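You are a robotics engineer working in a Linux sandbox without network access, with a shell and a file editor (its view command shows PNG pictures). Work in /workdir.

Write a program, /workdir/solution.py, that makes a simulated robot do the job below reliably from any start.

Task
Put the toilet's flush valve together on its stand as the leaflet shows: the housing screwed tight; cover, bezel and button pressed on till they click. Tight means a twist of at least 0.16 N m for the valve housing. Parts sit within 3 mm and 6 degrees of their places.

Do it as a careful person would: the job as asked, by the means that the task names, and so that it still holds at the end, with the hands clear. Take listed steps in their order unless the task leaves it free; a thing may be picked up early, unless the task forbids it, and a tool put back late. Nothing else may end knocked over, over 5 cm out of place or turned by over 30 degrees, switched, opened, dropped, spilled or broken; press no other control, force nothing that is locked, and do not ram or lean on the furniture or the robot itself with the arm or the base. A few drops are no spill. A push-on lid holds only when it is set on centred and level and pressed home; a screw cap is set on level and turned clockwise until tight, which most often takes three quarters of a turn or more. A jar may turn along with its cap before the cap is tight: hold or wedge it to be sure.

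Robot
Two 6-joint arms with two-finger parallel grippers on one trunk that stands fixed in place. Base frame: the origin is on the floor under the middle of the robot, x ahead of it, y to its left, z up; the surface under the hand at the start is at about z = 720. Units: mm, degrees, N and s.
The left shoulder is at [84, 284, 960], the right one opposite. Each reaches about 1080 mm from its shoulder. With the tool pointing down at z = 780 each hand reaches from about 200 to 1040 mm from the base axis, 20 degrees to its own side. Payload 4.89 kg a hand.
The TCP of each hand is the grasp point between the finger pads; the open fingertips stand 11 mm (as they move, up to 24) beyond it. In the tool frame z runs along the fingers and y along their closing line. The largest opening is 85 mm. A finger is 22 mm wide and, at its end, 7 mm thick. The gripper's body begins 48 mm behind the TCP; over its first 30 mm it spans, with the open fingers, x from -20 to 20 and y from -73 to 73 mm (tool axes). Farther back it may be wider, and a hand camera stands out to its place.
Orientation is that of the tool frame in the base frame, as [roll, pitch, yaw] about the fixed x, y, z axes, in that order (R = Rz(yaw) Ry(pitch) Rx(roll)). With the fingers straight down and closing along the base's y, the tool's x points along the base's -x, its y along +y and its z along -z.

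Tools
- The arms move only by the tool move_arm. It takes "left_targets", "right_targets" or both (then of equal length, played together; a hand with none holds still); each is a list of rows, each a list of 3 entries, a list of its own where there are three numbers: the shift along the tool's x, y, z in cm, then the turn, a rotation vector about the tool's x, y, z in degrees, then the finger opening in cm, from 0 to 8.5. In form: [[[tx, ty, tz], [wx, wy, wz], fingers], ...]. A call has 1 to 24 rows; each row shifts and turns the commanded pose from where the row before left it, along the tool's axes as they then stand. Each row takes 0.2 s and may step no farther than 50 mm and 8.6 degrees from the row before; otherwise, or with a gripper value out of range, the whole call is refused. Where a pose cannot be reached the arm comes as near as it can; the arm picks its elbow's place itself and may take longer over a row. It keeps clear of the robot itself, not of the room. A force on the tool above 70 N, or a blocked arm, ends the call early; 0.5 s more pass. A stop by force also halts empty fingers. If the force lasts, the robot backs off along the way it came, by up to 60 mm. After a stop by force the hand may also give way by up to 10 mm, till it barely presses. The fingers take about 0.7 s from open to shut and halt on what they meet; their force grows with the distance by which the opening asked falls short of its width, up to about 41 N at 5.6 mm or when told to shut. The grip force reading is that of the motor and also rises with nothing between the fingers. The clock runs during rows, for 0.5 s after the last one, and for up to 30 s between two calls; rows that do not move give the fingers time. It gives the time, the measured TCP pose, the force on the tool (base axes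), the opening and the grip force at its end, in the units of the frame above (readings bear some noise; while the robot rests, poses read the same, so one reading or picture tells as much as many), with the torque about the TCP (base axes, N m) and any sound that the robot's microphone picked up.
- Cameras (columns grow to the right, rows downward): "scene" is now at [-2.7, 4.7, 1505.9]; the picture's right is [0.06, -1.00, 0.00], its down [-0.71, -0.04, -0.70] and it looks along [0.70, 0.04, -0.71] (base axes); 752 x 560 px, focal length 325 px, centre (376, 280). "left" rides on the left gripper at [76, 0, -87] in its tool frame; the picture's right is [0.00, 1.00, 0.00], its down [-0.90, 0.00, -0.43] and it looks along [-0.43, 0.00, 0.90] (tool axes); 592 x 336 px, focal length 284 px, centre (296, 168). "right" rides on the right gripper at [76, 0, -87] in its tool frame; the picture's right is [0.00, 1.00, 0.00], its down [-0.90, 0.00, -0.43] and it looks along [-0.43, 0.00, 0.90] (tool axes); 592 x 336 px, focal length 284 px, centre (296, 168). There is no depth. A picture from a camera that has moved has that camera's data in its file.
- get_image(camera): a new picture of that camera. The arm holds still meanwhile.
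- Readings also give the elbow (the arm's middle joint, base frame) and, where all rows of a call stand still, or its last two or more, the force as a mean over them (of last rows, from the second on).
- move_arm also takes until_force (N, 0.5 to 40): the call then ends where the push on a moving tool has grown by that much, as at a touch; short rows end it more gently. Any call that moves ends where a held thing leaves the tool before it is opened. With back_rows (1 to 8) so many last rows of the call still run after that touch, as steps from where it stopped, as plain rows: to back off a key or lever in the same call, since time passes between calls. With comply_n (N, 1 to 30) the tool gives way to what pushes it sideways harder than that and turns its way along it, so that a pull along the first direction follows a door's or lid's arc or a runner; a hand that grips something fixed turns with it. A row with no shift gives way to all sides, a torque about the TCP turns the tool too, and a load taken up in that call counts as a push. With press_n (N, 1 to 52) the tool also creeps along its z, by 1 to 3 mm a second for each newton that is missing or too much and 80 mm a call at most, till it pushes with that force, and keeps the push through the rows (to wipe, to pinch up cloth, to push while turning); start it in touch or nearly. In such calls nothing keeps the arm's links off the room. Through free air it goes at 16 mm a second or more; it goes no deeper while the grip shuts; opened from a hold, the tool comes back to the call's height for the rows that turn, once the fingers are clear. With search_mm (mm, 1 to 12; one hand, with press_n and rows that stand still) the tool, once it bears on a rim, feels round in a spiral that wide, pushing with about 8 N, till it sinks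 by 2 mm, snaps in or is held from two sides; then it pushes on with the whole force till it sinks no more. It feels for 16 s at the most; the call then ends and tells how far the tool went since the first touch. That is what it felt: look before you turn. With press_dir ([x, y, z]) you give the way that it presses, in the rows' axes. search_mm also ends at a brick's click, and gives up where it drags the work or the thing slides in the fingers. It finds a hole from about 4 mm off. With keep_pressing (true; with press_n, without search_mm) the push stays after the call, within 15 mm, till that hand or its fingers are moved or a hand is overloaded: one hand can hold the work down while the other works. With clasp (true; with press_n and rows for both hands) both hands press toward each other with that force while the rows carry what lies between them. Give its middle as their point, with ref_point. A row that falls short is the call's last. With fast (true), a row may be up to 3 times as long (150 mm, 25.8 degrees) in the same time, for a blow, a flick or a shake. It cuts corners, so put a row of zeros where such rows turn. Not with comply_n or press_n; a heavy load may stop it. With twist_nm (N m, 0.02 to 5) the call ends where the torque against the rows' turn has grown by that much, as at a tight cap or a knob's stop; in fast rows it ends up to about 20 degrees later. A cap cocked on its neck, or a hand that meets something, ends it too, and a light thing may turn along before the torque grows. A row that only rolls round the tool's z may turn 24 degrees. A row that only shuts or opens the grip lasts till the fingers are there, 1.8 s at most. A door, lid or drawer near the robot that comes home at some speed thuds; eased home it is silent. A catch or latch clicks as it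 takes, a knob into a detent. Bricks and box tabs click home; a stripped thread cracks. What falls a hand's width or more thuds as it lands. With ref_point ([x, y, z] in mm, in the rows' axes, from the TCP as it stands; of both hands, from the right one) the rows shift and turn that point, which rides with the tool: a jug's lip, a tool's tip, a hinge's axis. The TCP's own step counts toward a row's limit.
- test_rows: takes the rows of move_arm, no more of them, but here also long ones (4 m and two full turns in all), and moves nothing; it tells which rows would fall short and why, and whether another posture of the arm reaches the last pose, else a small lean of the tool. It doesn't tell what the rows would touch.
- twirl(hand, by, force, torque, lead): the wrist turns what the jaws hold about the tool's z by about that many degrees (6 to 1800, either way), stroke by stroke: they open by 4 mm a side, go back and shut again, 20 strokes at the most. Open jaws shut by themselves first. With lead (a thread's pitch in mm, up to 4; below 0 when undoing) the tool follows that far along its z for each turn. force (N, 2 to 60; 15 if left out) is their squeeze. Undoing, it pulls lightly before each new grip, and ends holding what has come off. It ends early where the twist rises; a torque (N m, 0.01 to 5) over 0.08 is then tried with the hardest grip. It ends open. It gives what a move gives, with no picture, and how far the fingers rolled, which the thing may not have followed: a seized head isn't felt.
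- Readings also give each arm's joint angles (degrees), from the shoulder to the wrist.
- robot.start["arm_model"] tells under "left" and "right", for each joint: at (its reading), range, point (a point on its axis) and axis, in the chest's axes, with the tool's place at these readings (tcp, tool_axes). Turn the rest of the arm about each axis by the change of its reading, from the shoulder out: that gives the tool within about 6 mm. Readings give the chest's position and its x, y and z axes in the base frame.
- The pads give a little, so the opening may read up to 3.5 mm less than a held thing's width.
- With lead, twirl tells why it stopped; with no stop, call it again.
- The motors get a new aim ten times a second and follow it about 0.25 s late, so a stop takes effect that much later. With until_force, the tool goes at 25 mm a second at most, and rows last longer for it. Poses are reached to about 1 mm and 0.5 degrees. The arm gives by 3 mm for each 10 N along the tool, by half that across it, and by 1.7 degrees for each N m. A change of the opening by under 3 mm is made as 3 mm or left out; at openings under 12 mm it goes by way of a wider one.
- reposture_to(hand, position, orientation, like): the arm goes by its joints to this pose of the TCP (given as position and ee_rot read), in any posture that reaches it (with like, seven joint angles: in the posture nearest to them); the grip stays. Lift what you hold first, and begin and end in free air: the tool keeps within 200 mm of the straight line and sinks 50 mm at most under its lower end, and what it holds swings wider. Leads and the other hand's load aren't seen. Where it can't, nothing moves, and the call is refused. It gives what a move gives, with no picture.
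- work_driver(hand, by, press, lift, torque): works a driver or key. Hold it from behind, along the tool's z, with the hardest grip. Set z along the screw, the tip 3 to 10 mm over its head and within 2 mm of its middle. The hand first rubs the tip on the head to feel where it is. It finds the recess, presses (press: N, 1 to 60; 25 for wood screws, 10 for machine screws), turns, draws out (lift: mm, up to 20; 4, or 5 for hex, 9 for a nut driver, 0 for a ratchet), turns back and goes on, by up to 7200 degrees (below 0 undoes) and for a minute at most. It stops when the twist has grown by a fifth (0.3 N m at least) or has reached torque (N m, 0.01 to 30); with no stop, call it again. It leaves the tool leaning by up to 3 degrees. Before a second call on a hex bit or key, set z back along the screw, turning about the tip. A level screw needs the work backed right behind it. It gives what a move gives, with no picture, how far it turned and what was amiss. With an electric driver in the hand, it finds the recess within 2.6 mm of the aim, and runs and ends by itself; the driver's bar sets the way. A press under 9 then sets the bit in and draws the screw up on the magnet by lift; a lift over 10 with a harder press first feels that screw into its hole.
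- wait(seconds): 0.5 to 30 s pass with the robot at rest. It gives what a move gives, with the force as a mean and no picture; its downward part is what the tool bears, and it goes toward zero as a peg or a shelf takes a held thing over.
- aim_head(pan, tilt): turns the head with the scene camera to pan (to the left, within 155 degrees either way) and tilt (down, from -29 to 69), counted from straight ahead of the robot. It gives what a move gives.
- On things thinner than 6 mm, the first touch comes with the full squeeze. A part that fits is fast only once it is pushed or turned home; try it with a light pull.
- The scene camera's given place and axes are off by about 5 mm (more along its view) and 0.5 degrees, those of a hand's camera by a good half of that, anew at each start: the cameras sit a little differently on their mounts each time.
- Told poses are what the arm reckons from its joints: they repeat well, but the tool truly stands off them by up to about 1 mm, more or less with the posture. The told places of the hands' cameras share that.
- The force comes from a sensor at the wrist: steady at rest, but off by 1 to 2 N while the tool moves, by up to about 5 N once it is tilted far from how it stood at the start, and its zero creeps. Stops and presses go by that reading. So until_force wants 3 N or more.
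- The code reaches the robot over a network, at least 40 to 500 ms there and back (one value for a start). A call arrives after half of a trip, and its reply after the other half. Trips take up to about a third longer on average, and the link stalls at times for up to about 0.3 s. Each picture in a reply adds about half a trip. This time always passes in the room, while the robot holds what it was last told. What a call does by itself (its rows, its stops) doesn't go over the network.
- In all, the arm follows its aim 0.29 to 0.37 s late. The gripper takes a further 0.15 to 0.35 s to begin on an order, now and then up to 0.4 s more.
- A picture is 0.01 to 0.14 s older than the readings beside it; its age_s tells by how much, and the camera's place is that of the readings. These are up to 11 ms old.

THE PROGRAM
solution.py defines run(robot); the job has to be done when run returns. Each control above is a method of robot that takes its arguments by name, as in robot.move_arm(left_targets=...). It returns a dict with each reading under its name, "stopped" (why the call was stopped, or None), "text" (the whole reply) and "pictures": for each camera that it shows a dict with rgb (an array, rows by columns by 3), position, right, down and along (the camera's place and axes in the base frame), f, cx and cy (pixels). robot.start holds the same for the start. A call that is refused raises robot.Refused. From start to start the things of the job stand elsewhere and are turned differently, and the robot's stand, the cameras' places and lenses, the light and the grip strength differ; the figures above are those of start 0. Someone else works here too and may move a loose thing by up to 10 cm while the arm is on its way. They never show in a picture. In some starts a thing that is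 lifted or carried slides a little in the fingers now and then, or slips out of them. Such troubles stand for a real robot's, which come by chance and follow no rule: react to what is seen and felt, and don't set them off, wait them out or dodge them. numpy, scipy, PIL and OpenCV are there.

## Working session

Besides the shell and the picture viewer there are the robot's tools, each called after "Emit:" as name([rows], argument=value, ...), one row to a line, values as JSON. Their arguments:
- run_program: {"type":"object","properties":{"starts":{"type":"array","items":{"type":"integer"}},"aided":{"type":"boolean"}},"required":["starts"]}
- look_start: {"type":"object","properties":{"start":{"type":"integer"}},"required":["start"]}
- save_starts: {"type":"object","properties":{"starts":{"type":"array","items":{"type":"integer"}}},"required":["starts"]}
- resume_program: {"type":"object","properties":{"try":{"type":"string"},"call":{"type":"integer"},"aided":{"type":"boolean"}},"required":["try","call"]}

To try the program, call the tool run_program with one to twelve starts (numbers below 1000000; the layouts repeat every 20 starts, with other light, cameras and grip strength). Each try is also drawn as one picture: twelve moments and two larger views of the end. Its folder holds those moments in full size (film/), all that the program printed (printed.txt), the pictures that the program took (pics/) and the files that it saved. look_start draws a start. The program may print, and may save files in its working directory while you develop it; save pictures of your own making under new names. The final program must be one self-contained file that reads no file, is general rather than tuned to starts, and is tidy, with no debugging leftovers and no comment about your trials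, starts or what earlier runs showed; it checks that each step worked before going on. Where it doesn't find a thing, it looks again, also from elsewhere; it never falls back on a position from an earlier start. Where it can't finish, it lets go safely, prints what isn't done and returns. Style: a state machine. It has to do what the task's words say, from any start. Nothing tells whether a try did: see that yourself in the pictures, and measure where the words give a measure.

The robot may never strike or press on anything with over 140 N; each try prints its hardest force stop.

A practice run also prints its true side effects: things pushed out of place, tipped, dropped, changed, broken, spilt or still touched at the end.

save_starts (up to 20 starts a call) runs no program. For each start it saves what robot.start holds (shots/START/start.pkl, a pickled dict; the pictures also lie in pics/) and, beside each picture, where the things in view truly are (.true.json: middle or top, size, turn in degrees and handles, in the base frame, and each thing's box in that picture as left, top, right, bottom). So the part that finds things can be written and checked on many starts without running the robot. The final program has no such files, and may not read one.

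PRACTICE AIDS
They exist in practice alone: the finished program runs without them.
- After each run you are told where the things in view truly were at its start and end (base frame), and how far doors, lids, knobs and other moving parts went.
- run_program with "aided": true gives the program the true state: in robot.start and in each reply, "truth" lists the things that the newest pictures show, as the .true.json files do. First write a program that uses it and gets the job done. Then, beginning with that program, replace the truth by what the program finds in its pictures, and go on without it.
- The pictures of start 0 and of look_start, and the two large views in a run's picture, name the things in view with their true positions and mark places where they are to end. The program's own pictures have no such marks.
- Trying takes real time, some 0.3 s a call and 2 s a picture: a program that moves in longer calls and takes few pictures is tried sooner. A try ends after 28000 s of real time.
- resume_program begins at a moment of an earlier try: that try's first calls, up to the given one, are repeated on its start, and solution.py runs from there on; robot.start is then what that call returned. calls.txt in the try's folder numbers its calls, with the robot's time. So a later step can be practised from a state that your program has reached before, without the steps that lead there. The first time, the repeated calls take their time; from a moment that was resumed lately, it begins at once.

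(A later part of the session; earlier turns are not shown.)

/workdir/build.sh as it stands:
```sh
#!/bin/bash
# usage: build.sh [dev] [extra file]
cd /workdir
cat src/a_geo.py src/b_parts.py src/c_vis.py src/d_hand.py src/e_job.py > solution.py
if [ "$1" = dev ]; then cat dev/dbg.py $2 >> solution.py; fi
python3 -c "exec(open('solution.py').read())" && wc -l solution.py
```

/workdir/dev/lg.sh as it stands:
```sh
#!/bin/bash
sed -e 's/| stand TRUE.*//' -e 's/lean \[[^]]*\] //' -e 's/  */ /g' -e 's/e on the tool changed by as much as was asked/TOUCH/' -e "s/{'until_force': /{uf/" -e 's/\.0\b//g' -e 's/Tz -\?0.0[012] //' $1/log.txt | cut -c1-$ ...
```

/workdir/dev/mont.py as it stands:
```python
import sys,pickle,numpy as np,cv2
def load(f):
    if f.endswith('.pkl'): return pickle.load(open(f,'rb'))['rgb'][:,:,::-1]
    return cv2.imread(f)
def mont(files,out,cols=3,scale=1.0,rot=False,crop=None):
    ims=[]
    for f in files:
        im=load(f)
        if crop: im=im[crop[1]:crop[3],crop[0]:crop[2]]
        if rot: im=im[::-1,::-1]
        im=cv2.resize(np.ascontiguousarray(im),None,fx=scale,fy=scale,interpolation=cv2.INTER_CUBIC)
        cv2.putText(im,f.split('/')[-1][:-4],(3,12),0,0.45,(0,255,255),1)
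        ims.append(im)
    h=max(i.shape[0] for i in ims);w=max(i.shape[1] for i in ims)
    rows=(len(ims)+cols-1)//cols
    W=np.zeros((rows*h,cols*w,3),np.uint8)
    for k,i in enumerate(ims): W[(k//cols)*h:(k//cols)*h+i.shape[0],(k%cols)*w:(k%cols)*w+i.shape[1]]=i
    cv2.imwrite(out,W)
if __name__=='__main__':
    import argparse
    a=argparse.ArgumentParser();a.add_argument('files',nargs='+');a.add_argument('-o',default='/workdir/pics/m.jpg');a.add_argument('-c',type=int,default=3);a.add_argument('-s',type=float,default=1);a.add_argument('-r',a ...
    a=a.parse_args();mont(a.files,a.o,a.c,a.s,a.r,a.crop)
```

Emit:
resume_program(try="037_start65", call=54, aided=true)

```text
start 65: the program ran to its end; ended at 205 s after 42 calls; force stops 0; side effects: none; picture: runs/049_start65/film.png
truly, at the start (base frame, mm): valve stand middle [735.0, 20.0, 732.0], turned -90.0 degrees; valve seat middle [825.0, 190.0, 752.0], turned -90.0 degrees; rubber seal middle [720.0, 190.0, 739.0], turned -90.0 degrees; valve piston middle [837.0, -140.0, 787.0], turned -90.0 degrees; valve float middle [825.0, 290.0, 744.0], turned -90.0 degrees; spacer ring middle [720.0, 290.0, 735.0], turned -90.0 degrees; valve housing middle [839.0, -264.0, 758.0], turned -90.0 degrees; valve cover middle [711.0, -264.0, 744.0], turned -90.0 degrees; button bezel middle [711.0, -136.0, 742.0], turned -90.0 degrees; flush button middle [775.0, -196.0, 738.0], turned -90.0 degrees; housing board middle [775.0, -200.0, 734.0], turned -90.0 degrees; seal board middle [775.0, 240.0, 728.0], turned -90.0 degrees
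truly, at the end (base frame, mm): valve stand middle [735.0, 20.0, 732.0], turned -90.0 degrees; valve seat middle [736.0, 20.0, 757.0], turned -90.0 degrees; rubber seal middle [736.0, 21.0, 779.0], turned -44.0 degrees; valve piston middle [837.0, -140.0, 787.0], turned -90.0 degrees; valve float middle [825.0, 290.0, 744.0], turned -90.0 degrees; spacer ring middle [720.0, 290.0, 735.0], turned -90.0 degrees; valve housing middle [839.0, -264.0, 758.0], turned -90.0 degrees; valve cover middle [711.0, -264.0, 744.0], turned -90.0 degrees; button bezel middle [711.0, -136.0, 742.0], turned -90.0 degrees; flush button middle [775.0, -196.0, 738.0], turned -90.0 degrees; seal board middle [775.0, 240.0, 728.0], turned -90.0 degrees; housing board middle [775.0, -200.0, 734.0], turned -90.0 degrees
truly, parts that move: alarm test button slides from 0 (shut) to 2 (open) mm: -0 at the start, -0 to -0 on the way, -0 at the end; alarm battery cover turns from 0 (shut) to 105 (open) degrees: -0 at the start, -0 to -0 on the way, -0 at the end
rubber seal: fitted
Not done: valve piston, valve housing, valve float, valve cover, spacer ring, button bezel, flush button
```

```bash
cd /workdir; dev/lg.sh runs/049_start65 170 | grep -v "PIC\|stock\|stand True" | cut -c1-175 | tail -42; ./build.sh; awk 'length>120' solution.py | wc -l; python3 -m pyflakes solution.py 2>&1 | head; sed -n 1,60p solution.py
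```

```text
 strays [array([924., -3., 732.])]
EXAMINE rubber seal
 124.3 l n5 w85 -> [879.8 -3.9 825.1] yaw -0 F [-0.9 -0.3 -0.3] Tz 0.04 w 85.1 TRUE [928, -4, 722] yaw -20 tilt 0 z [720, 725]
 127.3 l n11 w85 -> [880.7 -3.1 824.8] yaw 65 F [-0.7 -0.8 -0.5] Tz 0.04 w 85.1 TRUE [928, -4, 722] yaw -20 tilt 0 z [720, 725]
 132.2 l n20 w85 -> [880.3 -2.9 824.7] yaw -65.1 F [-0.6 -0.8 -0.6] Tz 0.05 w 85.1 TRUE [928, -4, 722] yaw -20 tilt 0 z [720, 725]
 tumbled 3 [924. -3. 732.] [928.3 -3.6 722.5] t180 0.95 | [928.3 -3.5 722.6] t0 0.95 | [923.2 -3.4 727.1] t86 0.40
GRIP rubber seal
 147.2 l n34 w19 -> [907.6 2.3 784.4] yaw 110.2 F [ 0.5 -0.7 0.7] w 18.7 TRUE [928, -4, 722] yaw -20 tilt 0 z [720, 725]
 150.7 l n14 w19 {uf6} -> [911.9 -9.2 747. ] yaw 110.2 F [ 0.3 -0.2 0.7] w 18.7 TRUE [928, -4, 722] yaw -20 tilt 0 z [720, 725]
 152.2 l n2 w0 -> [911.9 -9.2 747.1] yaw 110.2 F [ 0.2 -0.3 0.9] w 6.8 TRUE [930, -4, 723] yaw -21 tilt 0 z [720, 725]
 hold True [ -7.61 -18.83 25.32] axis [ 0.34 0. -0.94] 0.72 world [930.15 -3.9 720.78] tilt 0.4 yaw -0.2
SET_DOWN rubber seal
 156.1 l n15 w0 -> [541.3 141.2 786.9] yaw 90 F [ 0.9 -0.2 0.6] Tz -0.03 w 6.4 TRUE [560, 140, 759] yaw -44 tilt 6 z [753, 765]
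 159.5 l n16 w0 {uf4} -> [541. 141.7 751.9] yaw 90 F [ 0.7 -0.6 0.4] Tz -0.04 w 6.4 TOUCH TRUE [561, 141, 725] yaw -44 tilt 3 z [720, 729]
 161 l n2 w19 -> [541. 141.8 752.3] yaw 90 F [ 0.8 -0.7 0.3] Tz -0.03 w 18.7 TRUE [560, 141, 722] yaw -44 tilt 0 z [720, 725]
 162.7 l n5 w19 -> [541.8 165. 818.3] yaw 90 F [ 0.5 -0.7 0.1] w 18.7 TRUE [560, 141, 722] yaw -44 tilt 0 z [720, 725]
 164.8 l n7 w19 -> [541.9 164.7 934.6] yaw 90.2 F [ 0. 0.2 -0.2] w 18.7 TRUE [560, 141, 722] yaw -44 tilt 0 z [720, 725]
EXAMINE rubber seal
 168.3 l n14 w85 -> [559.3 141.6 795.3] yaw -0.1 F [-0.2 0.2 0.2] w 85.1 TRUE [560, 141, 722] yaw -44 tilt 0 z [720, 725]
 171.4 l n11 w85 -> [560. 140.2 795.6] yaw 64.9 F [ 0.1 -0.2 -0.5] w 85.1 TRUE [560, 141, 722] yaw -44 tilt 0 z [720, 725]
 176.3 l n20 w85 -> [560. 140.2 795.8] yaw -65.1 F [ 0.2 -0.3 0. ] w 85.1 TRUE [560, 141, 722] yaw -44 tilt 0 z [720, 725]
 tumbled 3 [560. 140. 728.] [560.4 141.5 722.3] t1 0.93 | [560.4 141.5 722.4] t179 0.93 | [560.2 141.4 720.5] t130 0.47
GRIP rubber seal
 185.3 l n19 w19 -> [558.8 158.8 785.1] yaw -0.3 F [ 0.3 -0.4 0.2] w 19.6 TRUE [560, 141, 722] yaw -44 tilt 0 z [720, 725]
 188.8 l n14 w19 {uf6} -> [560.1 159.4 744.6] yaw -0.3 F [0. 0.3 0.4] w 19.6 TRUE [560, 141, 722] yaw -44 tilt 0 z [720, 725]
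 190.2 l n2 w0 -> [559.1 158.8 744.7] yaw 0.2 F [-0.1 0.2 0.1] w 10.3 TRUE [560, 142, 723] yaw -44 tilt 0 z [720, 725]
 hold True [ -0.18 -16.63 23.59] axis [-0.01 0. -1. ] 0.87 world [559.88 142.26 721.06] tilt 0.8 yaw -0.1
CARRY rubber seal
 192.9 l n9 w0 -> [734.2 36.7 844.4] yaw -0.3 F [-0.2 0.1 -0.2] w 10.3 TRUE [734, 20, 822] yaw -45 tilt 1 z [819, 825]
 hold True [ 0.52 -16.7 23.58] axis [-0.01 0. -1. ] 0.78 world [733.76 20.13 820.73] tilt 0.1 yaw -0.6
 194.4 l n2 w0 -> [735.3 37.6 809. ] yaw 0.3 F [-0.2 -0.2 -0.3] w 10.3 TRUE [736, 21, 786] yaw -44 tilt 1 z [783, 790]
INSERT rubber seal
 195.8 l n4 w0 {uf6} -> [735.6 37.3 804.2] yaw 0.2 F [ 0. -0.5 1.3] w 10.3 TOUCH TRUE [736, 20, 782] yaw -44 tilt 1 z [779, 785]
RELEASE rubber seal
 197.3 l n2 w19 -> [735.6 37.3 804.2] yaw 0.2 F [ 0. -0.6 0.5] w 19.1 TRUE [736, 21, 779] yaw -44 tilt 0 z [776, 781]
 198.6 l n3 w19 -> [735.7 37.4 825. ] yaw 0.2 F [-0.1 0.1 -0.6] w 19.1 TRUE [736, 21, 779] yaw -44 tilt 0 z [776, 781]
CHECK rubber seal
 200.3 l n2 w85 -> [755.2 21.2 827.6] yaw -0.1 F [ 0.1 -0.2 -0.2] w 84.7 TRUE [736, 21, 779] yaw -44 tilt 0 z [776, 781]
 check [735.6 21.21 777.37] tilt 1.1 yaw -0 0.96
ADVANCE rubber seal
CLEAR valve piston
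 204.5 l n16 w85 -> [519.6 459.8 958.9] yaw -0.1 F [ 0.1 -0.4 -0.4] w 84.7 TRUE [837, -140, 787] yaw -90 tilt 0 z [732, 843]
1365 solution.py
0
python3.13: No module named pyflakes
"""Puts the toilet's flush valve together on its stand.

The hand cameras find the stand and the parts by matching their known outlines with the edges in a
picture. A state machine then takes the parts in the leaflet's order: seek, grip, carry, insert,
screw or press home, check. Lengths are in mm, angles in degrees, forces in N, twists in N m.
"""
import math
from collections import Counter
from dataclasses import dataclass
from enum import Enum, auto
from itertools import product

import cv2
import numpy as np
from scipy.spatial.transform import Rotation

TABLE = 720.0
BOARD = TABLE + 9.0
UP = np.array([0.0, 0.0, 1.0])
FINGERS_DOWN = np.diag([-1.0, 1.0, -1.0])


# ---------------------------------------------------------------------------------------- geometry

def turn(vector):
    """Rotation matrix of a rotation vector."""
    return Rotation.from_rotvec(np.asarray(vector, float), degrees=True).as_matrix()


def turn_of(R):
    """Rotation vector of a rotation matrix."""
    return Rotation.from_matrix(R).as_rotvec(degrees=True)


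def arc(start, end):
    """The shortest rotation vector that takes one direction to another."""
    side = np.cross(start, end)
    size = np.linalg.norm(side)
    return side / max(size, 1e-9) * math.degrees(math.atan2(size, start @ end))


def attitude(yaw, lean=(0, 0, 0)):
    """The tool's axes with the fingers down, turned by a yaw and then leant over."""
    return turn(lean) @ turn(yaw * UP) @ FINGERS_DOWN


def yaw_and_lean(R):
    """The inverse of attitude."""
    lean = arc(UP, -R[:, 2])
    flat = turn(lean).T @ R @ FINGERS_DOWN
    return math.degrees(math.atan2(flat[1, 0], flat[0, 0])), lean


def gap(a, b):
    """Distance of two places, seen from above."""
    return math.hypot(a[0] - b[0], a[1] - b[1])


def at_height(place, z):
    return np.array([place[0], place[1], z], float)
```

Emit:
run_program(starts=[110,111,112,113,114,115,116,117,118,119])

```text
start 110: the program ran to its end; ended at 596 s after 294 calls; force stops 0; side effects: none; picture: runs/050_start110/film.png
truly, at the start (base frame, mm): valve stand middle [685.0, 20.0, 732.0], turned -90.0 degrees; valve seat middle [775.0, 190.0, 752.0], turned -90.0 degrees; rubber seal middle [670.0, 190.0, 739.0], turned -90.0 degrees; valve piston middle [787.0, -140.0, 787.0], turned -90.0 degrees; valve float middle [775.0, 290.0, 744.0], turned -90.0 degrees; spacer ring middle [670.0, 290.0, 735.0], turned -90.0 degrees; valve housing middle [789.0, -264.0, 758.0], turned -90.0 degrees; valve cover middle [661.0, -264.0, 744.0], turned -90.0 degrees; button bezel middle [661.0, -136.0, 742.0], turned -90.0 degrees; flush button middle [725.0, -196.0, 738.0], turned -90.0 degrees; seal board middle [725.0, 240.0, 728.0], turned -90.0 degrees; housing board middle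 [725.0, -200.0, 734.0], turned -90.0 degrees
truly, at the end (base frame, mm): valve stand middle [685.0, 20.0, 732.0], turned -90.0 degrees; valve seat middle [685.0, 20.0, 757.0], turned -92.0 degrees; valve piston middle [686.0, 20.0, 820.0], turned -79.0 degrees; spacer ring middle [686.0, 20.0, 852.0], turned -88.0 degrees; valve housing middle [685.0, 20.0, 793.0], turned 102.0 degrees; valve cover middle [685.0, 20.0, 831.0], turned -95.0 degrees; button bezel middle [686.0, 20.0, 879.0], turned -90.0 degrees; flush button middle [686.0, 20.0, 892.0], turned -90.0 degrees; seal board middle [725.0, 240.0, 728.0], turned -90.0 degrees; housing board middle [725.0, -200.0, 734.0], turned -90.0 degrees
valve seat: fitted
carry: stopped in row 6 (left hand): the held thing left the tool; the commanded pose is now the measured one
rubber seal: slipped out of the fingers
rubber seal: fitted
valve piston: fitted
valve housing: tight at 0.29 N m
valve housing: fitted
valve float: fitted
valve cover: clicked
valve cover: fitted
spacer ring: fitted
button bezel: clicked
button bezel: fitted
flush button: clicked
flush button: fitted
The flush valve is put together.

start 111: the program ran to its end; ended at 495 s after 227 calls; force stops 0; side effects: none; picture: runs/050_start111/film.png
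truly, at the start (base frame, mm): valve stand middle [635.0, 120.0, 732.0], turned -90.0 degrees; valve seat middle [725.0, 290.0, 752.0], turned -90.0 degrees; rubber seal middle [620.0, 290.0, 739.0], turned -90.0 degrees; valve piston middle [737.0, -40.0, 787.0], turned -90.0 degrees; valve float middle [725.0, 390.0, 744.0], turned -90.0 degrees; spacer ring middle [620.0, 390.0, 735.0], turned -90.0 degrees; valve housing middle [739.0, -164.0, 758.0], turned -90.0 degrees; valve cover middle [611.0, -164.0, 744.0], turned -90.0 degrees; button bezel middle [611.0, -36.0, 742.0], turned -90.0 degrees; flush button middle [675.0, -96.0, 738.0], turned -90.0 degrees; housing board middle [675.0, -100.0, 734.0], turned -90.0 degrees; seal board middle [675.0, 340.0, 728.0], turned -90.0 degrees
truly, at the end (base frame, mm): valve stand middle [570.0, 112.0, 732.0], turned -87.0 degrees; valve seat middle [570.0, 112.0, 757.0], turned -89.0 degrees; valve housing middle [570.0, 112.0, 793.0], turned 93.0 degrees; valve cover middle [570.0, 112.0, 831.0], turned -90.0 degrees; button bezel middle [570.0, 112.0, 879.0], turned -92.0 degrees; flush button middle [570.0, 112.0, 892.0], turned -90.0 degrees; seal board middle [675.0, 340.0, 728.0], turned -90.0 degrees
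valve seat: fitted
rubber seal: fitted
valve piston: fitted
valve housing: tight at 0.31 N m
valve housing: fitted
valve float: fitted
valve cover: clicked
valve cover: fitted
spacer ring: fitted
button bezel: clicked
button bezel: fitted
flush button: clicked
flush button: fitted
The flush valve is put together.

start 112: the program ran to its end; ended at 476 s after 231 calls; force stops 0; side effects: none; picture: runs/050_start112/film.png
truly, at the start (base frame, mm): valve stand middle [635.0, -80.0, 732.0], turned -90.0 degrees; valve seat middle [749.0, 94.0, 752.0], turned -90.0 degrees; rubber seal middle [644.0, 93.0, 739.0], turned -90.0 degrees; valve piston middle [737.0, -240.0, 787.0], turned -90.0 degrees; valve float middle [749.0, 194.0, 744.0], turned -90.0 degrees; spacer ring middle [644.0, 193.0, 735.0], turned -90.0 degrees; valve housing middle [739.0, -364.0, 758.0], turned -90.0 degrees; valve cover middle [611.0, -364.0, 744.0], turned -90.0 degrees; button bezel middle [611.0, -236.0, 742.0], turned -90.0 degrees; flush button middle [675.0, -296.0, 738.0], turned -90.0 degrees; seal board middle [699.0, 143.0, 728.0], turned -90.0 degrees; housing board middle [675.0, -300.0, 734.0], turned -90.0 degrees; small towel middle [937.0, 385.0, 742.0], its own corners [[907.0, 383.0, 723.0], [821.0, 321.0, 751.0], [868.0, 346.0, 779.0], [1025.0, 513.0, 728.0]], 26% lying open; flush valve leaflet middle [960.0, -23.0, 853.0], turned -94.0 degrees
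truly, at the end (base frame, mm): valve stand middle [699.0, -79.0, 732.0], turned -91.0 degrees; valve seat middle [699.0, -79.0, 757.0], turned -93.0 degrees; valve piston middle [700.0, -79.0, 820.0], turned -96.0 degrees; spacer ring middle [699.0, -79.0, 852.0], turned -89.0 degrees; valve housing middle [699.0, -79.0, 793.0], turned 90.0 degrees; valve cover middle [699.0, -79.0, 831.0], turned -97.0 degrees; button bezel middle [700.0, -79.0, 879.0], turned -90.0 degrees; flush button middle [700.0, -79.0, 892.0], turned -90.0 degrees; housing board middle [675.0, -300.0, 734.0], turned -90.0 degrees; seal board middle [699.0, 143.0, 728.0], turned -90.0 degrees
valve seat: fitted
rubber seal: fitted
valve piston: fitted
valve housing: tight at 0.26 N m
valve housing: fitted
valve float: fitted
valve cover: clicked
valve cover: fitted
spacer ring: fitted
button bezel: clicked
button bezel: fitted
flush button: clicked
flush button: fitted
The flush valve is put together.

start 113: the program ran to its end; ended at 448 s after 242 calls; force stops 0; side effects: none; picture: runs/050_start113/film.png
truly, at the start (base frame, mm): valve stand middle [671.0, -30.0, 732.0], turned -91.0 degrees; valve seat middle [775.0, 140.0, 752.0], turned -90.0 degrees; rubber seal middle [670.0, 140.0, 739.0], turned -90.0 degrees; valve piston middle [787.0, -190.0, 787.0], turned -90.0 degrees; valve float middle [775.0, 240.0, 744.0], turned -90.0 degrees; spacer ring middle [670.0, 240.0, 735.0], turned -90.0 degrees; valve housing middle [789.0, -314.0, 758.0], turned -90.0 degrees; valve cover middle [661.0, -314.0, 744.0], turned -90.0 degrees; button bezel middle [661.0, -186.0, 742.0], turned -90.0 degrees; flush button middle [725.0, -246.0, 738.0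], turned -90.0 degrees; housing board middle [725.0, -250.0, 734.0], turned -90.0 degrees; seal board middle [725.0, 190.0, 728.0], turned -90.0 degrees
truly, at the end (base frame, mm): valve stand middle [671.0, -30.0, 732.0], turned -91.0 degrees; valve seat middle [671.0, -30.0, 757.0], turned -93.0 degrees; valve piston middle [672.0, -30.0, 820.0], turned -92.0 degrees; spacer ring middle [672.0, -30.0, 852.0], turned -90.0 degrees; valve housing middle [671.0, -30.0, 793.0], turned 97.0 degrees; valve cover middle [671.0, -30.0, 831.0], turned -90.0 degrees; button bezel middle [672.0, -30.0, 879.0], turned -83.0 degrees; flush button middle [672.0, -30.0, 892.0], turned -99.0 degrees; housing board middle [725.0, -250.0, 734.0], turned -90.0 degrees; seal board middle [725.0, 190.0, 728.0], turned -90.0 degrees
valve seat: fitted
rubber seal: fitted
valve piston: fitted
carry: stopped in row 5 (right hand): the held thing left the tool; the commanded pose is now the measured one
valve housing: slipped out of the fingers
valve housing: tight at 0.27 N m
valve housing: fitted
valve float: fitted
valve cover: clicked
valve cover: fitted
spacer ring: fitted
button bezel: clicked
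button bezel: fitted
flush button: clicked
flush button: fitted
The flush valve is put together.

start 114: the program ran to its end; ended at 423 s after 220 calls; force stops 0; side effects: none; picture: runs/050_start114/film.png
truly, at the start (base frame, mm): valve stand middle [735.0, 70.0, 732.0], turned -90.0 degrees; valve seat middle [815.0, 246.0, 752.0], turned -89.0 degrees; rubber seal middle [710.0, 244.0, 739.0], turned -89.0 degrees; valve piston middle [837.0, -90.0, 787.0], turned -90.0 degrees; valve float middle [813.0, 346.0, 744.0], turned -89.0 degrees; spacer ring middle [708.0, 344.0, 735.0], turned -89.0 degrees; valve housing middle [839.0, -214.0, 758.0], turned -90.0 degrees; valve cover middle [711.0, -214.0, 744.0], turned -90.0 degrees; button bezel middle [711.0, -86.0, 742.0], turned -90.0 degrees; flush button middle [775.0, -146.0, 738.0], turned -90.0 degrees; housing board middle [775.0, -150.0, 734.0], turned -90.0 degrees; seal board middle [764.0, 295.0, 728.0], turned -89.0 degrees
truly, at the end (base frame, mm): valve stand middle [735.0, 70.0, 732.0], turned -90.0 degrees; valve seat middle [735.0, 70.0, 757.0], turned -92.0 degrees; valve piston middle [736.0, 70.0, 820.0], turned -93.0 degrees; spacer ring middle [736.0, 70.0, 852.0], turned -88.0 degrees; valve housing middle [735.0, 70.0, 793.0], turned 97.0 degrees; valve cover middle [735.0, 70.0, 831.0], turned -89.0 degrees; button bezel middle [736.0, 70.0, 879.0], turned -90.0 degrees; flush button middle [736.0, 70.0, 892.0], turned -82.0 degrees; seal board middle [764.0, 295.0, 728.0], turned -89.0 degrees
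valve seat: fitted
rubber seal: fitted
valve piston: fitted
valve housing: tight at 0.27 N m
valve housing: fitted
valve float: fitted
valve cover: clicked
valve cover: fitted
spacer ring: fitted
button bezel: clicked
button bezel: fitted
flush button: clicked
flush button: fitted
The flush valve is put together.

start 115: the program ran to its end; ended at 551 s after 251 calls; force stops 0; side effects: none; picture: runs/050_start115/film.png
truly, at the start (base frame, mm): valve stand middle [635.0, -30.0, 732.0], turned -90.0 degrees; valve seat middle [725.0, 140.0, 752.0], turned -90.0 degrees; rubber seal middle [620.0, 140.0, 739.0], turned -90.0 degrees; valve piston middle [737.0, -190.0, 787.0], turned -90.0 degrees; valve float middle [725.0, 240.0, 744.0], turned -90.0 degrees; spacer ring middle [620.0, 240.0, 735.0], turned -90.0 degrees; valve housing middle [739.0, -314.0, 758.0], turned -90.0 degrees; valve cover middle [611.0, -314.0, 744.0], turned -90.0 degrees; button bezel middle [611.0, -186.0, 742.0], turned -90.0 degrees; flush button middle [675.0, -246.0, 738.0], turned -90.0 degrees; seal board middle [675.0, 190.0, 728.0], turned -90.0 degrees; housing board middle [675.0, -250.0, 734.0], turned -90.0 degrees
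truly, at the end (base frame, mm): valve stand middle [635.0, -30.0, 732.0], turned -90.0 degrees; valve seat middle [635.0, -30.0, 757.0], turned 28.0 degrees; valve piston middle [636.0, -30.0, 820.0], turned -21.0 degrees; spacer ring middle [636.0, -30.0, 852.0], turned -90.0 degrees; valve housing middle [635.0, -30.0, 793.0], turned 101.0 degrees; valve cover middle [635.0, -30.0, 831.0], turned -96.0 degrees; button bezel middle [636.0, -30.0, 879.0], turned -89.0 degrees; flush button middle [636.0, -30.0, 892.0], turned -90.0 degrees; housing board middle [675.0, -250.0, 734.0], turned -90.0 degrees; seal board middle [675.0, 190.0, 728.0], turned -90.0 degrees
carry: stopped in row 5 (left hand): the held thing left the tool; the commanded pose is now the measured one
valve seat: slipped out of the fingers
carry: stopped in row 9 (left hand): the held thing left the tool; the commanded pose is now the measured one
valve seat: slipped out of the fingers
valve seat: fitted
rubber seal: fitted
valve piston: fitted
valve housing: tight at 0.28 N m
valve housing: fitted
valve float: fitted
valve cover: clicked
valve cover: fitted
spacer ring: fitted
button bezel: clicked
button bezel: fitted
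flush button: clicked
flush button: fitted
The flush valve is put together.

start 116: the program ran to its end; ended at 476 s after 221 calls; force stops 0; side effects: none; picture: runs/050_start116/film.png
truly, at the start (base frame, mm): valve stand middle [635.0, -80.0, 732.0], turned -90.0 degrees; valve seat middle [725.0, 90.0, 752.0], turned -90.0 degrees; rubber seal middle [620.0, 90.0, 739.0], turned -90.0 degrees; valve piston middle [737.0, -240.0, 787.0], turned -90.0 degrees; valve float middle [725.0, 190.0, 744.0], turned -90.0 degrees; spacer ring middle [620.0, 190.0, 735.0], turned -90.0 degrees; valve housing middle [739.0, -364.0, 758.0], turned -90.0 degrees; valve cover middle [611.0, -364.0, 744.0], turned -90.0 degrees; button bezel middle [611.0, -236.0, 742.0], turned -90.0 degrees; flush button middle [675.0, -296.0, 738.0], turned -90.0 degrees; seal board middle [675.0, 140.0, 728.0], turned -90.0 degrees; housing board middle [675.0, -300.0, 734.0], turned -90.0 degrees
truly, at the end (base frame, mm): valve stand middle [635.0, -80.0, 732.0], turned -90.0 degrees; valve seat middle [635.0, -80.0, 757.0], turned -92.0 degrees; valve piston middle [636.0, -80.0, 820.0], turned -92.0 degrees; spacer ring middle [636.0, -80.0, 852.0], turned -90.0 degrees; valve housing middle [635.0, -80.0, 793.0], turned 100.0 degrees; valve cover middle [635.0, -80.0, 831.0], turned -82.0 degrees; button bezel middle [636.0, -80.0, 879.0], turned -89.0 degrees; flush button middle [636.0, -80.0, 892.0], turned -90.0 degrees; housing board middle [675.0, -300.0, 734.0], turned -90.0 degrees; seal board middle [675.0, 140.0, 728.0], turned -90.0 degrees
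valve seat: fitted
rubber seal: fitted
valve piston: fitted
valve housing: tight at 0.27 N m
valve housing: fitted
valve float: fitted
valve cover: clicked
valve cover: fitted
spacer ring: fitted
button bezel: clicked
button bezel: fitted
flush button: clicked
flush button: fitted
The flush valve is put together.

start 117: the program ran to its end; ended at 383 s after 218 calls; force stops 0; side effects: none; picture: runs/050_start117/film.png
truly, at the start (base frame, mm): valve stand middle [665.0, 22.0, 732.0], turned -92.0 degrees; valve seat middle [775.0, 190.0, 752.0], turned -90.0 degrees; rubber seal middle [670.0, 190.0, 739.0], turned -90.0 degrees; valve piston middle [787.0, -140.0, 787.0], turned -90.0 degrees; valve float middle [775.0, 290.0, 744.0], turned -90.0 degrees; spacer ring middle [670.0, 290.0, 735.0], turned -90.0 degrees; valve housing middle [789.0, -264.0, 758.0], turned -90.0 degrees; valve cover middle [661.0, -264.0, 744.0], turned -90.0 degrees; button bezel middle [661.0, -136.0, 742.0], turned -90.0 degrees; flush button middle [725.0, -196.0, 738.0], turned -90.0 degrees; seal board middle [725.0, 240.0, 728.0], turned -90.0 degrees; housing board middle [725.0, -200.0, 734.0], turned -90.0 degrees
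truly, at the end (base frame, mm): valve stand middle [665.0, 22.0, 732.0], turned -92.0 degrees; valve seat middle [665.0, 22.0, 757.0], turned -94.0 degrees; valve piston middle [666.0, 22.0, 820.0], turned -107.0 degrees; spacer ring middle [666.0, 22.0, 852.0], turned -89.0 degrees; valve housing middle [665.0, 22.0, 793.0], turned 97.0 degrees; valve cover middle [665.0, 22.0, 831.0], turned -89.0 degrees; button bezel middle [666.0, 22.0, 879.0], turned -90.0 degrees; flush button middle [666.0, 22.0, 892.0], turned -90.0 degrees; seal board middle [725.0, 240.0, 728.0], turned -90.0 degrees; housing board middle [725.0, -200.0, 734.0], turned -90.0 degrees
valve seat: fitted
rubber seal: fitted
valve piston: fitted
valve housing: tight at 0.27 N m
valve housing: fitted
valve float: fitted
valve cover: clicked
valve cover: fitted
spacer ring: fitted
button bezel: clicked
button bezel: fitted
flush button: clicked
flush button: fitted
The flush valve is put together.

start 118: the program ran to its end; ended at 410 s after 220 calls; force stops 0; side effects: none; picture: runs/050_start118/film.png
truly, at the start (base frame, mm): valve stand middle [735.0, -30.0, 732.0], turned -90.0 degrees; valve seat middle [815.0, 143.0, 752.0], turned -89.0 degrees; rubber seal middle [710.0, 142.0, 739.0], turned -89.0 degrees; valve piston middle [837.0, -190.0, 787.0], turned -90.0 degrees; valve float middle [814.0, 243.0, 744.0], turned -89.0 degrees; spacer ring middle [709.0, 242.0, 735.0], turned -89.0 degrees; valve housing middle [839.0, -314.0, 758.0], turned -90.0 degrees; valve cover middle [711.0, -314.0, 744.0], turned -90.0 degrees; button bezel middle [711.0, -186.0, 742.0], turned -90.0 degrees; flush button middle [775.0, -246.0, 738.0], turned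 -90.0 degrees; seal board middle [764.0, 192.0, 728.0], turned -89.0 degrees; housing board middle [775.0, -250.0, 734.0], turned -90.0 degrees
truly, at the end (base frame, mm): valve stand middle [735.0, -30.0, 732.0], turned -90.0 degrees; valve seat middle [735.0, -30.0, 757.0], turned -92.0 degrees; valve piston middle [736.0, -30.0, 820.0], turned -104.0 degrees; spacer ring middle [736.0, -30.0, 852.0], turned -89.0 degrees; valve housing middle [735.0, -30.0, 793.0], turned 95.0 degrees; valve cover middle [735.0, -30.0, 831.0], turned -89.0 degrees; button bezel middle [736.0, -30.0, 879.0], turned -90.0 degrees; flush button middle [736.0, -30.0, 892.0], turned -90.0 degrees; housing board middle [775.0, -250.0, 734.0], turned -90.0 degrees; seal board middle [764.0, 192.0, 728.0], turned -89.0 degrees
valve seat: fitted
rubber seal: fitted
valve piston: fitted
valve housing: tight at 0.26 N m
valve housing: fitted
valve float: fitted
valve cover: clicked
valve cover: fitted
spacer ring: fitted
button bezel: clicked
button bezel: fitted
flush button: clicked
flush button: fitted
The flush valve is put together.

start 119: the program ran to its end; ended at 410 s after 217 calls; force stops 0; side effects: none; picture: runs/050_start119/film.png
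truly, at the start (base frame, mm): valve stand middle [685.0, -80.0, 732.0], turned -90.0 degrees; valve seat middle [775.0, 90.0, 752.0], turned -90.0 degrees; rubber seal middle [670.0, 90.0, 739.0], turned -90.0 degrees; valve piston middle [787.0, -240.0, 787.0], turned -90.0 degrees; valve float middle [775.0, 190.0, 744.0], turned -90.0 degrees; spacer ring middle [670.0, 190.0, 735.0], turned -90.0 degrees; valve housing middle [789.0, -364.0, 758.0], turned -90.0 degrees; valve cover middle [661.0, -364.0, 744.0], turned -90.0 degrees; button bezel middle [661.0, -236.0, 742.0], turned -90.0 degrees; flush button middle [725.0, -296.0, 738.0], turned -90.0 degrees; housing board middle [725.0, -300.0, 734.0], turned -90.0 degrees; seal board middle [725.0, 140.0, 728.0], turned -90.0 degrees
truly, at the end (base frame, mm): valve stand middle [685.0, -80.0, 732.0], turned -90.0 degrees; valve seat middle [685.0, -80.0, 757.0], turned -92.0 degrees; valve piston middle [686.0, -80.0, 820.0], turned -92.0 degrees; spacer ring middle [686.0, -80.0, 852.0], turned -89.0 degrees; valve housing middle [685.0, -80.0, 793.0], turned 98.0 degrees; valve cover middle [685.0, -80.0, 831.0], turned -83.0 degrees; button bezel middle [686.0, -80.0, 879.0], turned -89.0 degrees; flush button middle [686.0, -80.0, 892.0], turned -90.0 degrees; housing board middle [725.0, -300.0, 734.0], turned -90.0 degrees; seal board middle [725.0, 140.0, 728.0], turned -90.0 degrees
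valve seat: fitted
rubber seal: fitted
valve piston: fitted
valve housing: tight at 0.26 N m
valve housing: fitted
valve float: fitted
valve cover: clicked
valve cover: fitted
spacer ring: fitted
button bezel: clicked
button bezel: fitted
flush button: clicked
flush button: fitted
The flush valve is put together.
```

View /workdir/runs/050_start111/film.png

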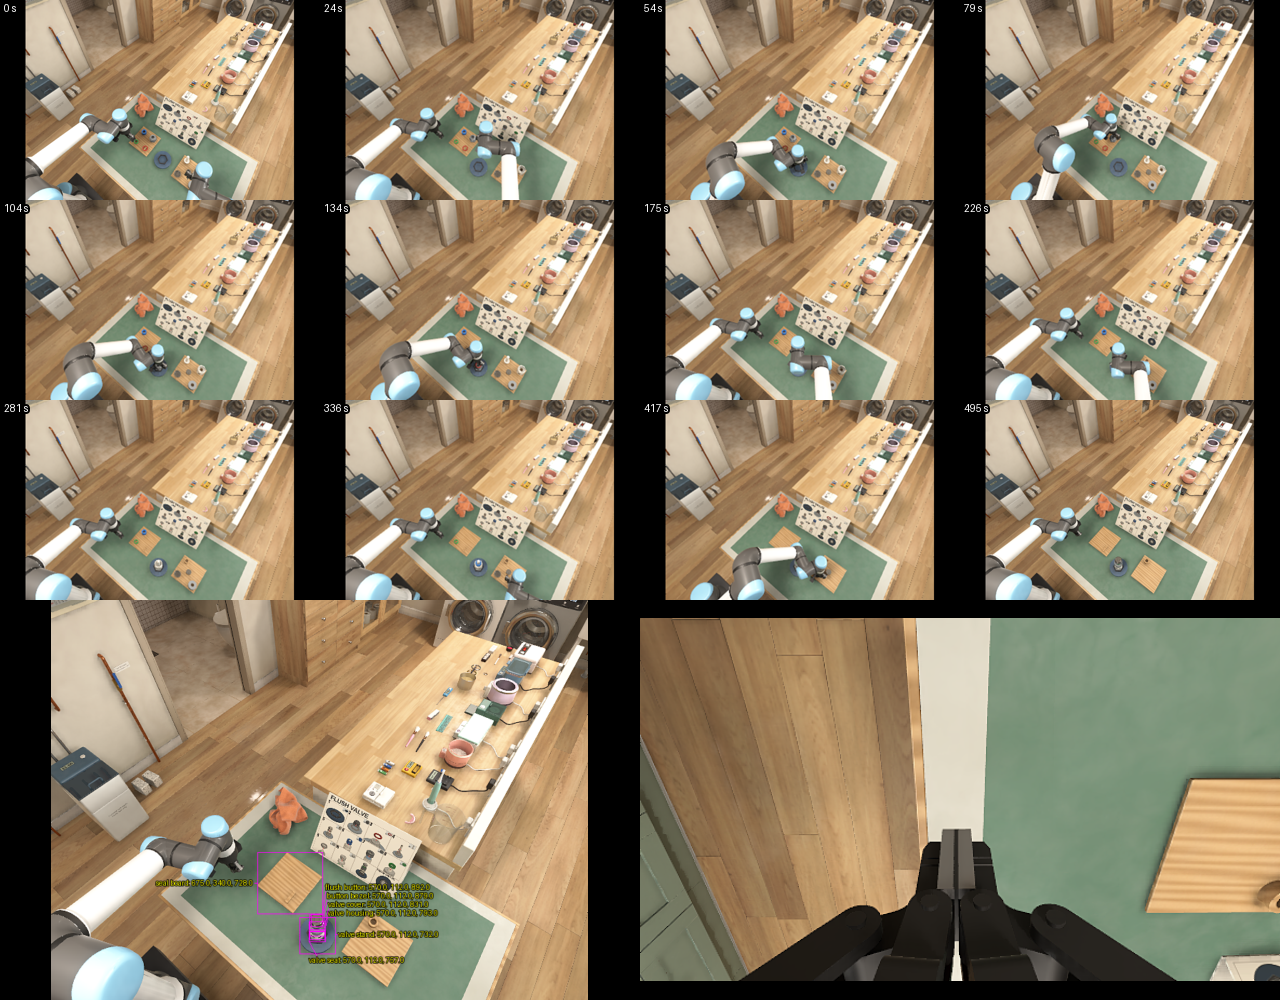

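View /workdir/runs/050_start115/film.png

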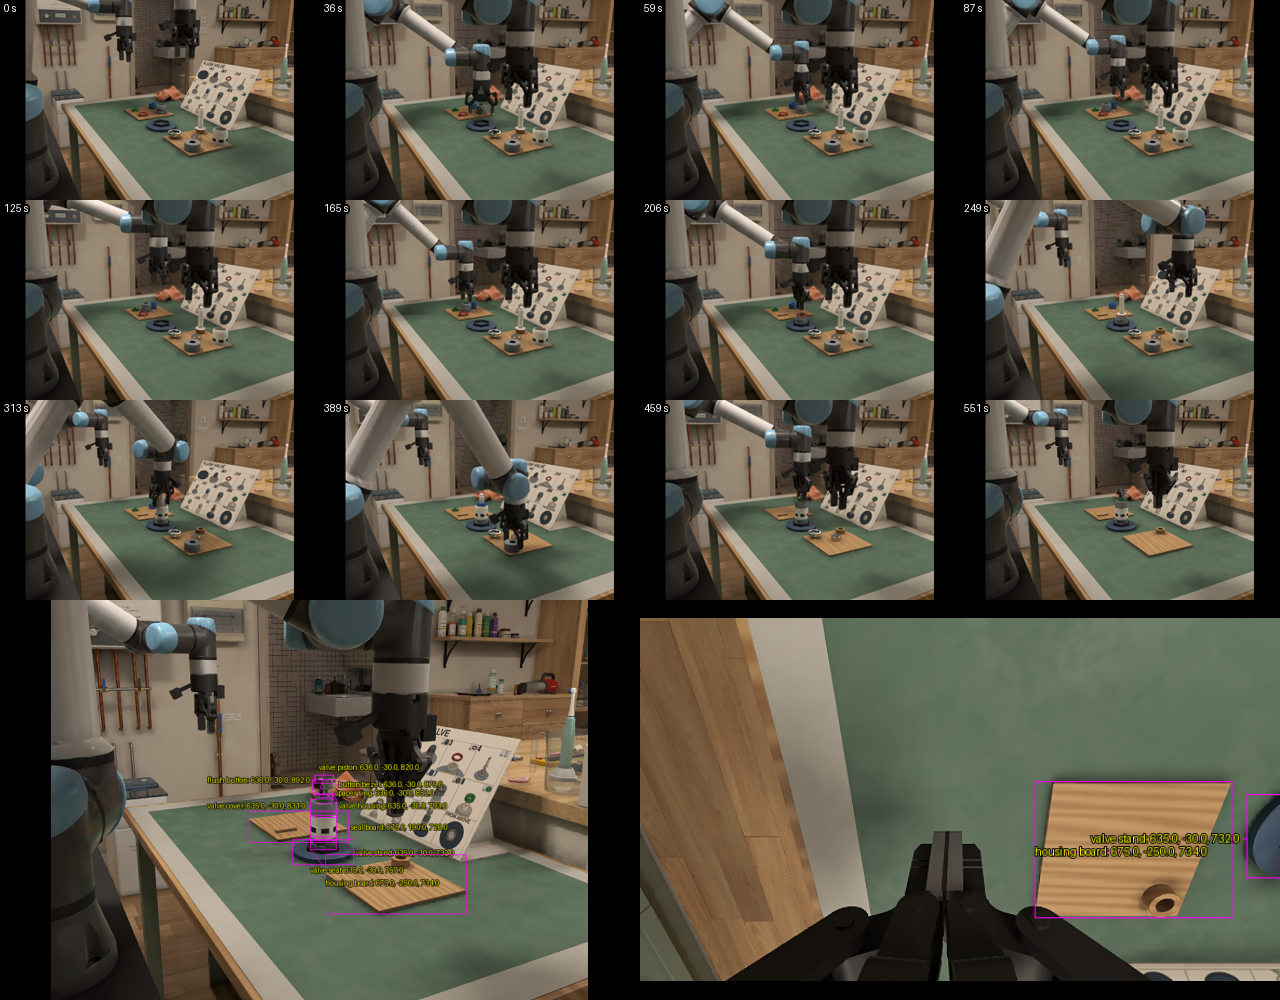

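```bash
cd /workdir; ls runs/050_start111 runs/050_start111/film; head -30 runs/050_start111/calls.txt | cut -c1-200; cp -r src src_050; cp solution.py dev/solution_050.py
```

```text
runs/050_start111:
calls.txt
film
film.png
pics
printed.txt
solution.py

runs/050_start111/film:
00_0s.png
01_24s.png
02_54s.png
03_79s.png
04_104s.png
05_134s.png
06_175s.png
07_226s.png
08_281s.png
09_336s.png
10_417s.png
11_495s.png
1 3.6 s move_arm
2 6.3 s move_arm
3 6.8 s get_image
4 11.0 s move_arm
5 11.4 s get_image
6 14.8 s move_arm
7 15.3 s get_image
8 18.7 s move_arm
9 19.1 s get_image
10 23.4 s move_arm
11 23.8 s get_image
12 28.6 s move_arm
13 29.1 s get_image
14 32.5 s move_arm
15 32.9 s get_image
16 36.3 s move_arm
17 36.8 s get_image
18 46.8 s move_arm
19 49.9 s move_arm
20 50.4 s get_image
21 54.5 s move_arm
22 54.9 s get_image
23 58.4 s move_arm
24 58.8 s get_image
25 62.2 s move_arm
26 62.6 s get_image
27 71.2 s move_arm
28 71.6 s get_image
29 78.8 s move_arm
30 79.2 s get_image
```

```bash
cd /workdir; sed -n 28,56p runs/050_start111/calls.txt | tr '\n' ';'; echo; ls runs/050_start111/pics | grep -v json | tr '\n' ' '
```

```text
28 71.6 s get_image;29 78.8 s move_arm;30 79.2 s get_image;31 81.1 s move_arm;32 84.9 s move_arm;33 87.5 s move_arm;34 87.9 s get_image;35 91.2 s move_arm;36 91.7 s get_image;37 93.9 s move_arm;38 96.0 s move_arm;39 98.7 s move_arm;40 101.0 s move_arm;41 103.0 s move_arm;42 104.5 s move_arm;43 106.2 s move_arm;44 106.6 s get_image;45 109.8 s move_arm;46 110.2 s get_image;47 115.4 s move_arm;48 115.8 s get_image;49 117.9 s move_arm;50 120.8 s move_arm;51 122.9 s move_arm;52 123.3 s get_image;53 126.4 s move_arm;54 126.8 s get_image;55 128.7 s move_arm;56 130.7 s move_arm;
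000_left.png 000_right.png 000_scene.png 004_right.png 006_right.png 009_right.png 012_right.png 014_right.png 017_right.png 020_right.png 023_right.png 027_left.png 030_left.png 032_left.png 035_left.png 038_left.png 041_left.png 046_left.png 049_left.png 059_left.png 061_left.png 064_left.png 069_left.png 072_left.png 079_left.png 083_right.png 085_right.png 090_right.png 093_right.png 101_right.png 103_right.png 106_right.png 110_right.png 113_right.png 151_right.png 155_left.png 157_left.png 161_left.png 164_left.png 173_left.png 176_right.png 178_right.png 183_right.png 185_right.png 192_right.png 200_left.png 203_left.png 207_left.png 209_left.png 216_left.png 218_left.png 220_left.png 225_left.png 227_left.png 234_left.png 244_right.png 247_right.png 252_right.png 254_right.png 260_right.png 
```

```bash
cd /workdir; P=runs/050_start111/pics; python3 dev/mont.py $P/032_left.png $P/035_left.png $P/041_left.png $P/049_left.png $P/079_left.png $P/101_right.png $P/173_left.png $P/216_left.png $P/260_right.png -c 3 -s 0.75; for n in 030 032 035 038 041 046 049; do python3 -c "import json;print('$n', [round(v) for v in json.load(open('$P/${n}_left.json'))['position']])" 2>/dev/null || ls $P/${n}*; done
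```

```text
030 [531, 48, 882]
032 [492, 114, 882]
035 [530, 180, 881]
038 [633, 290, 1022]
041 [648, 292, 888]
046 [649, 291, 851]
049 [494, 109, 932]
```

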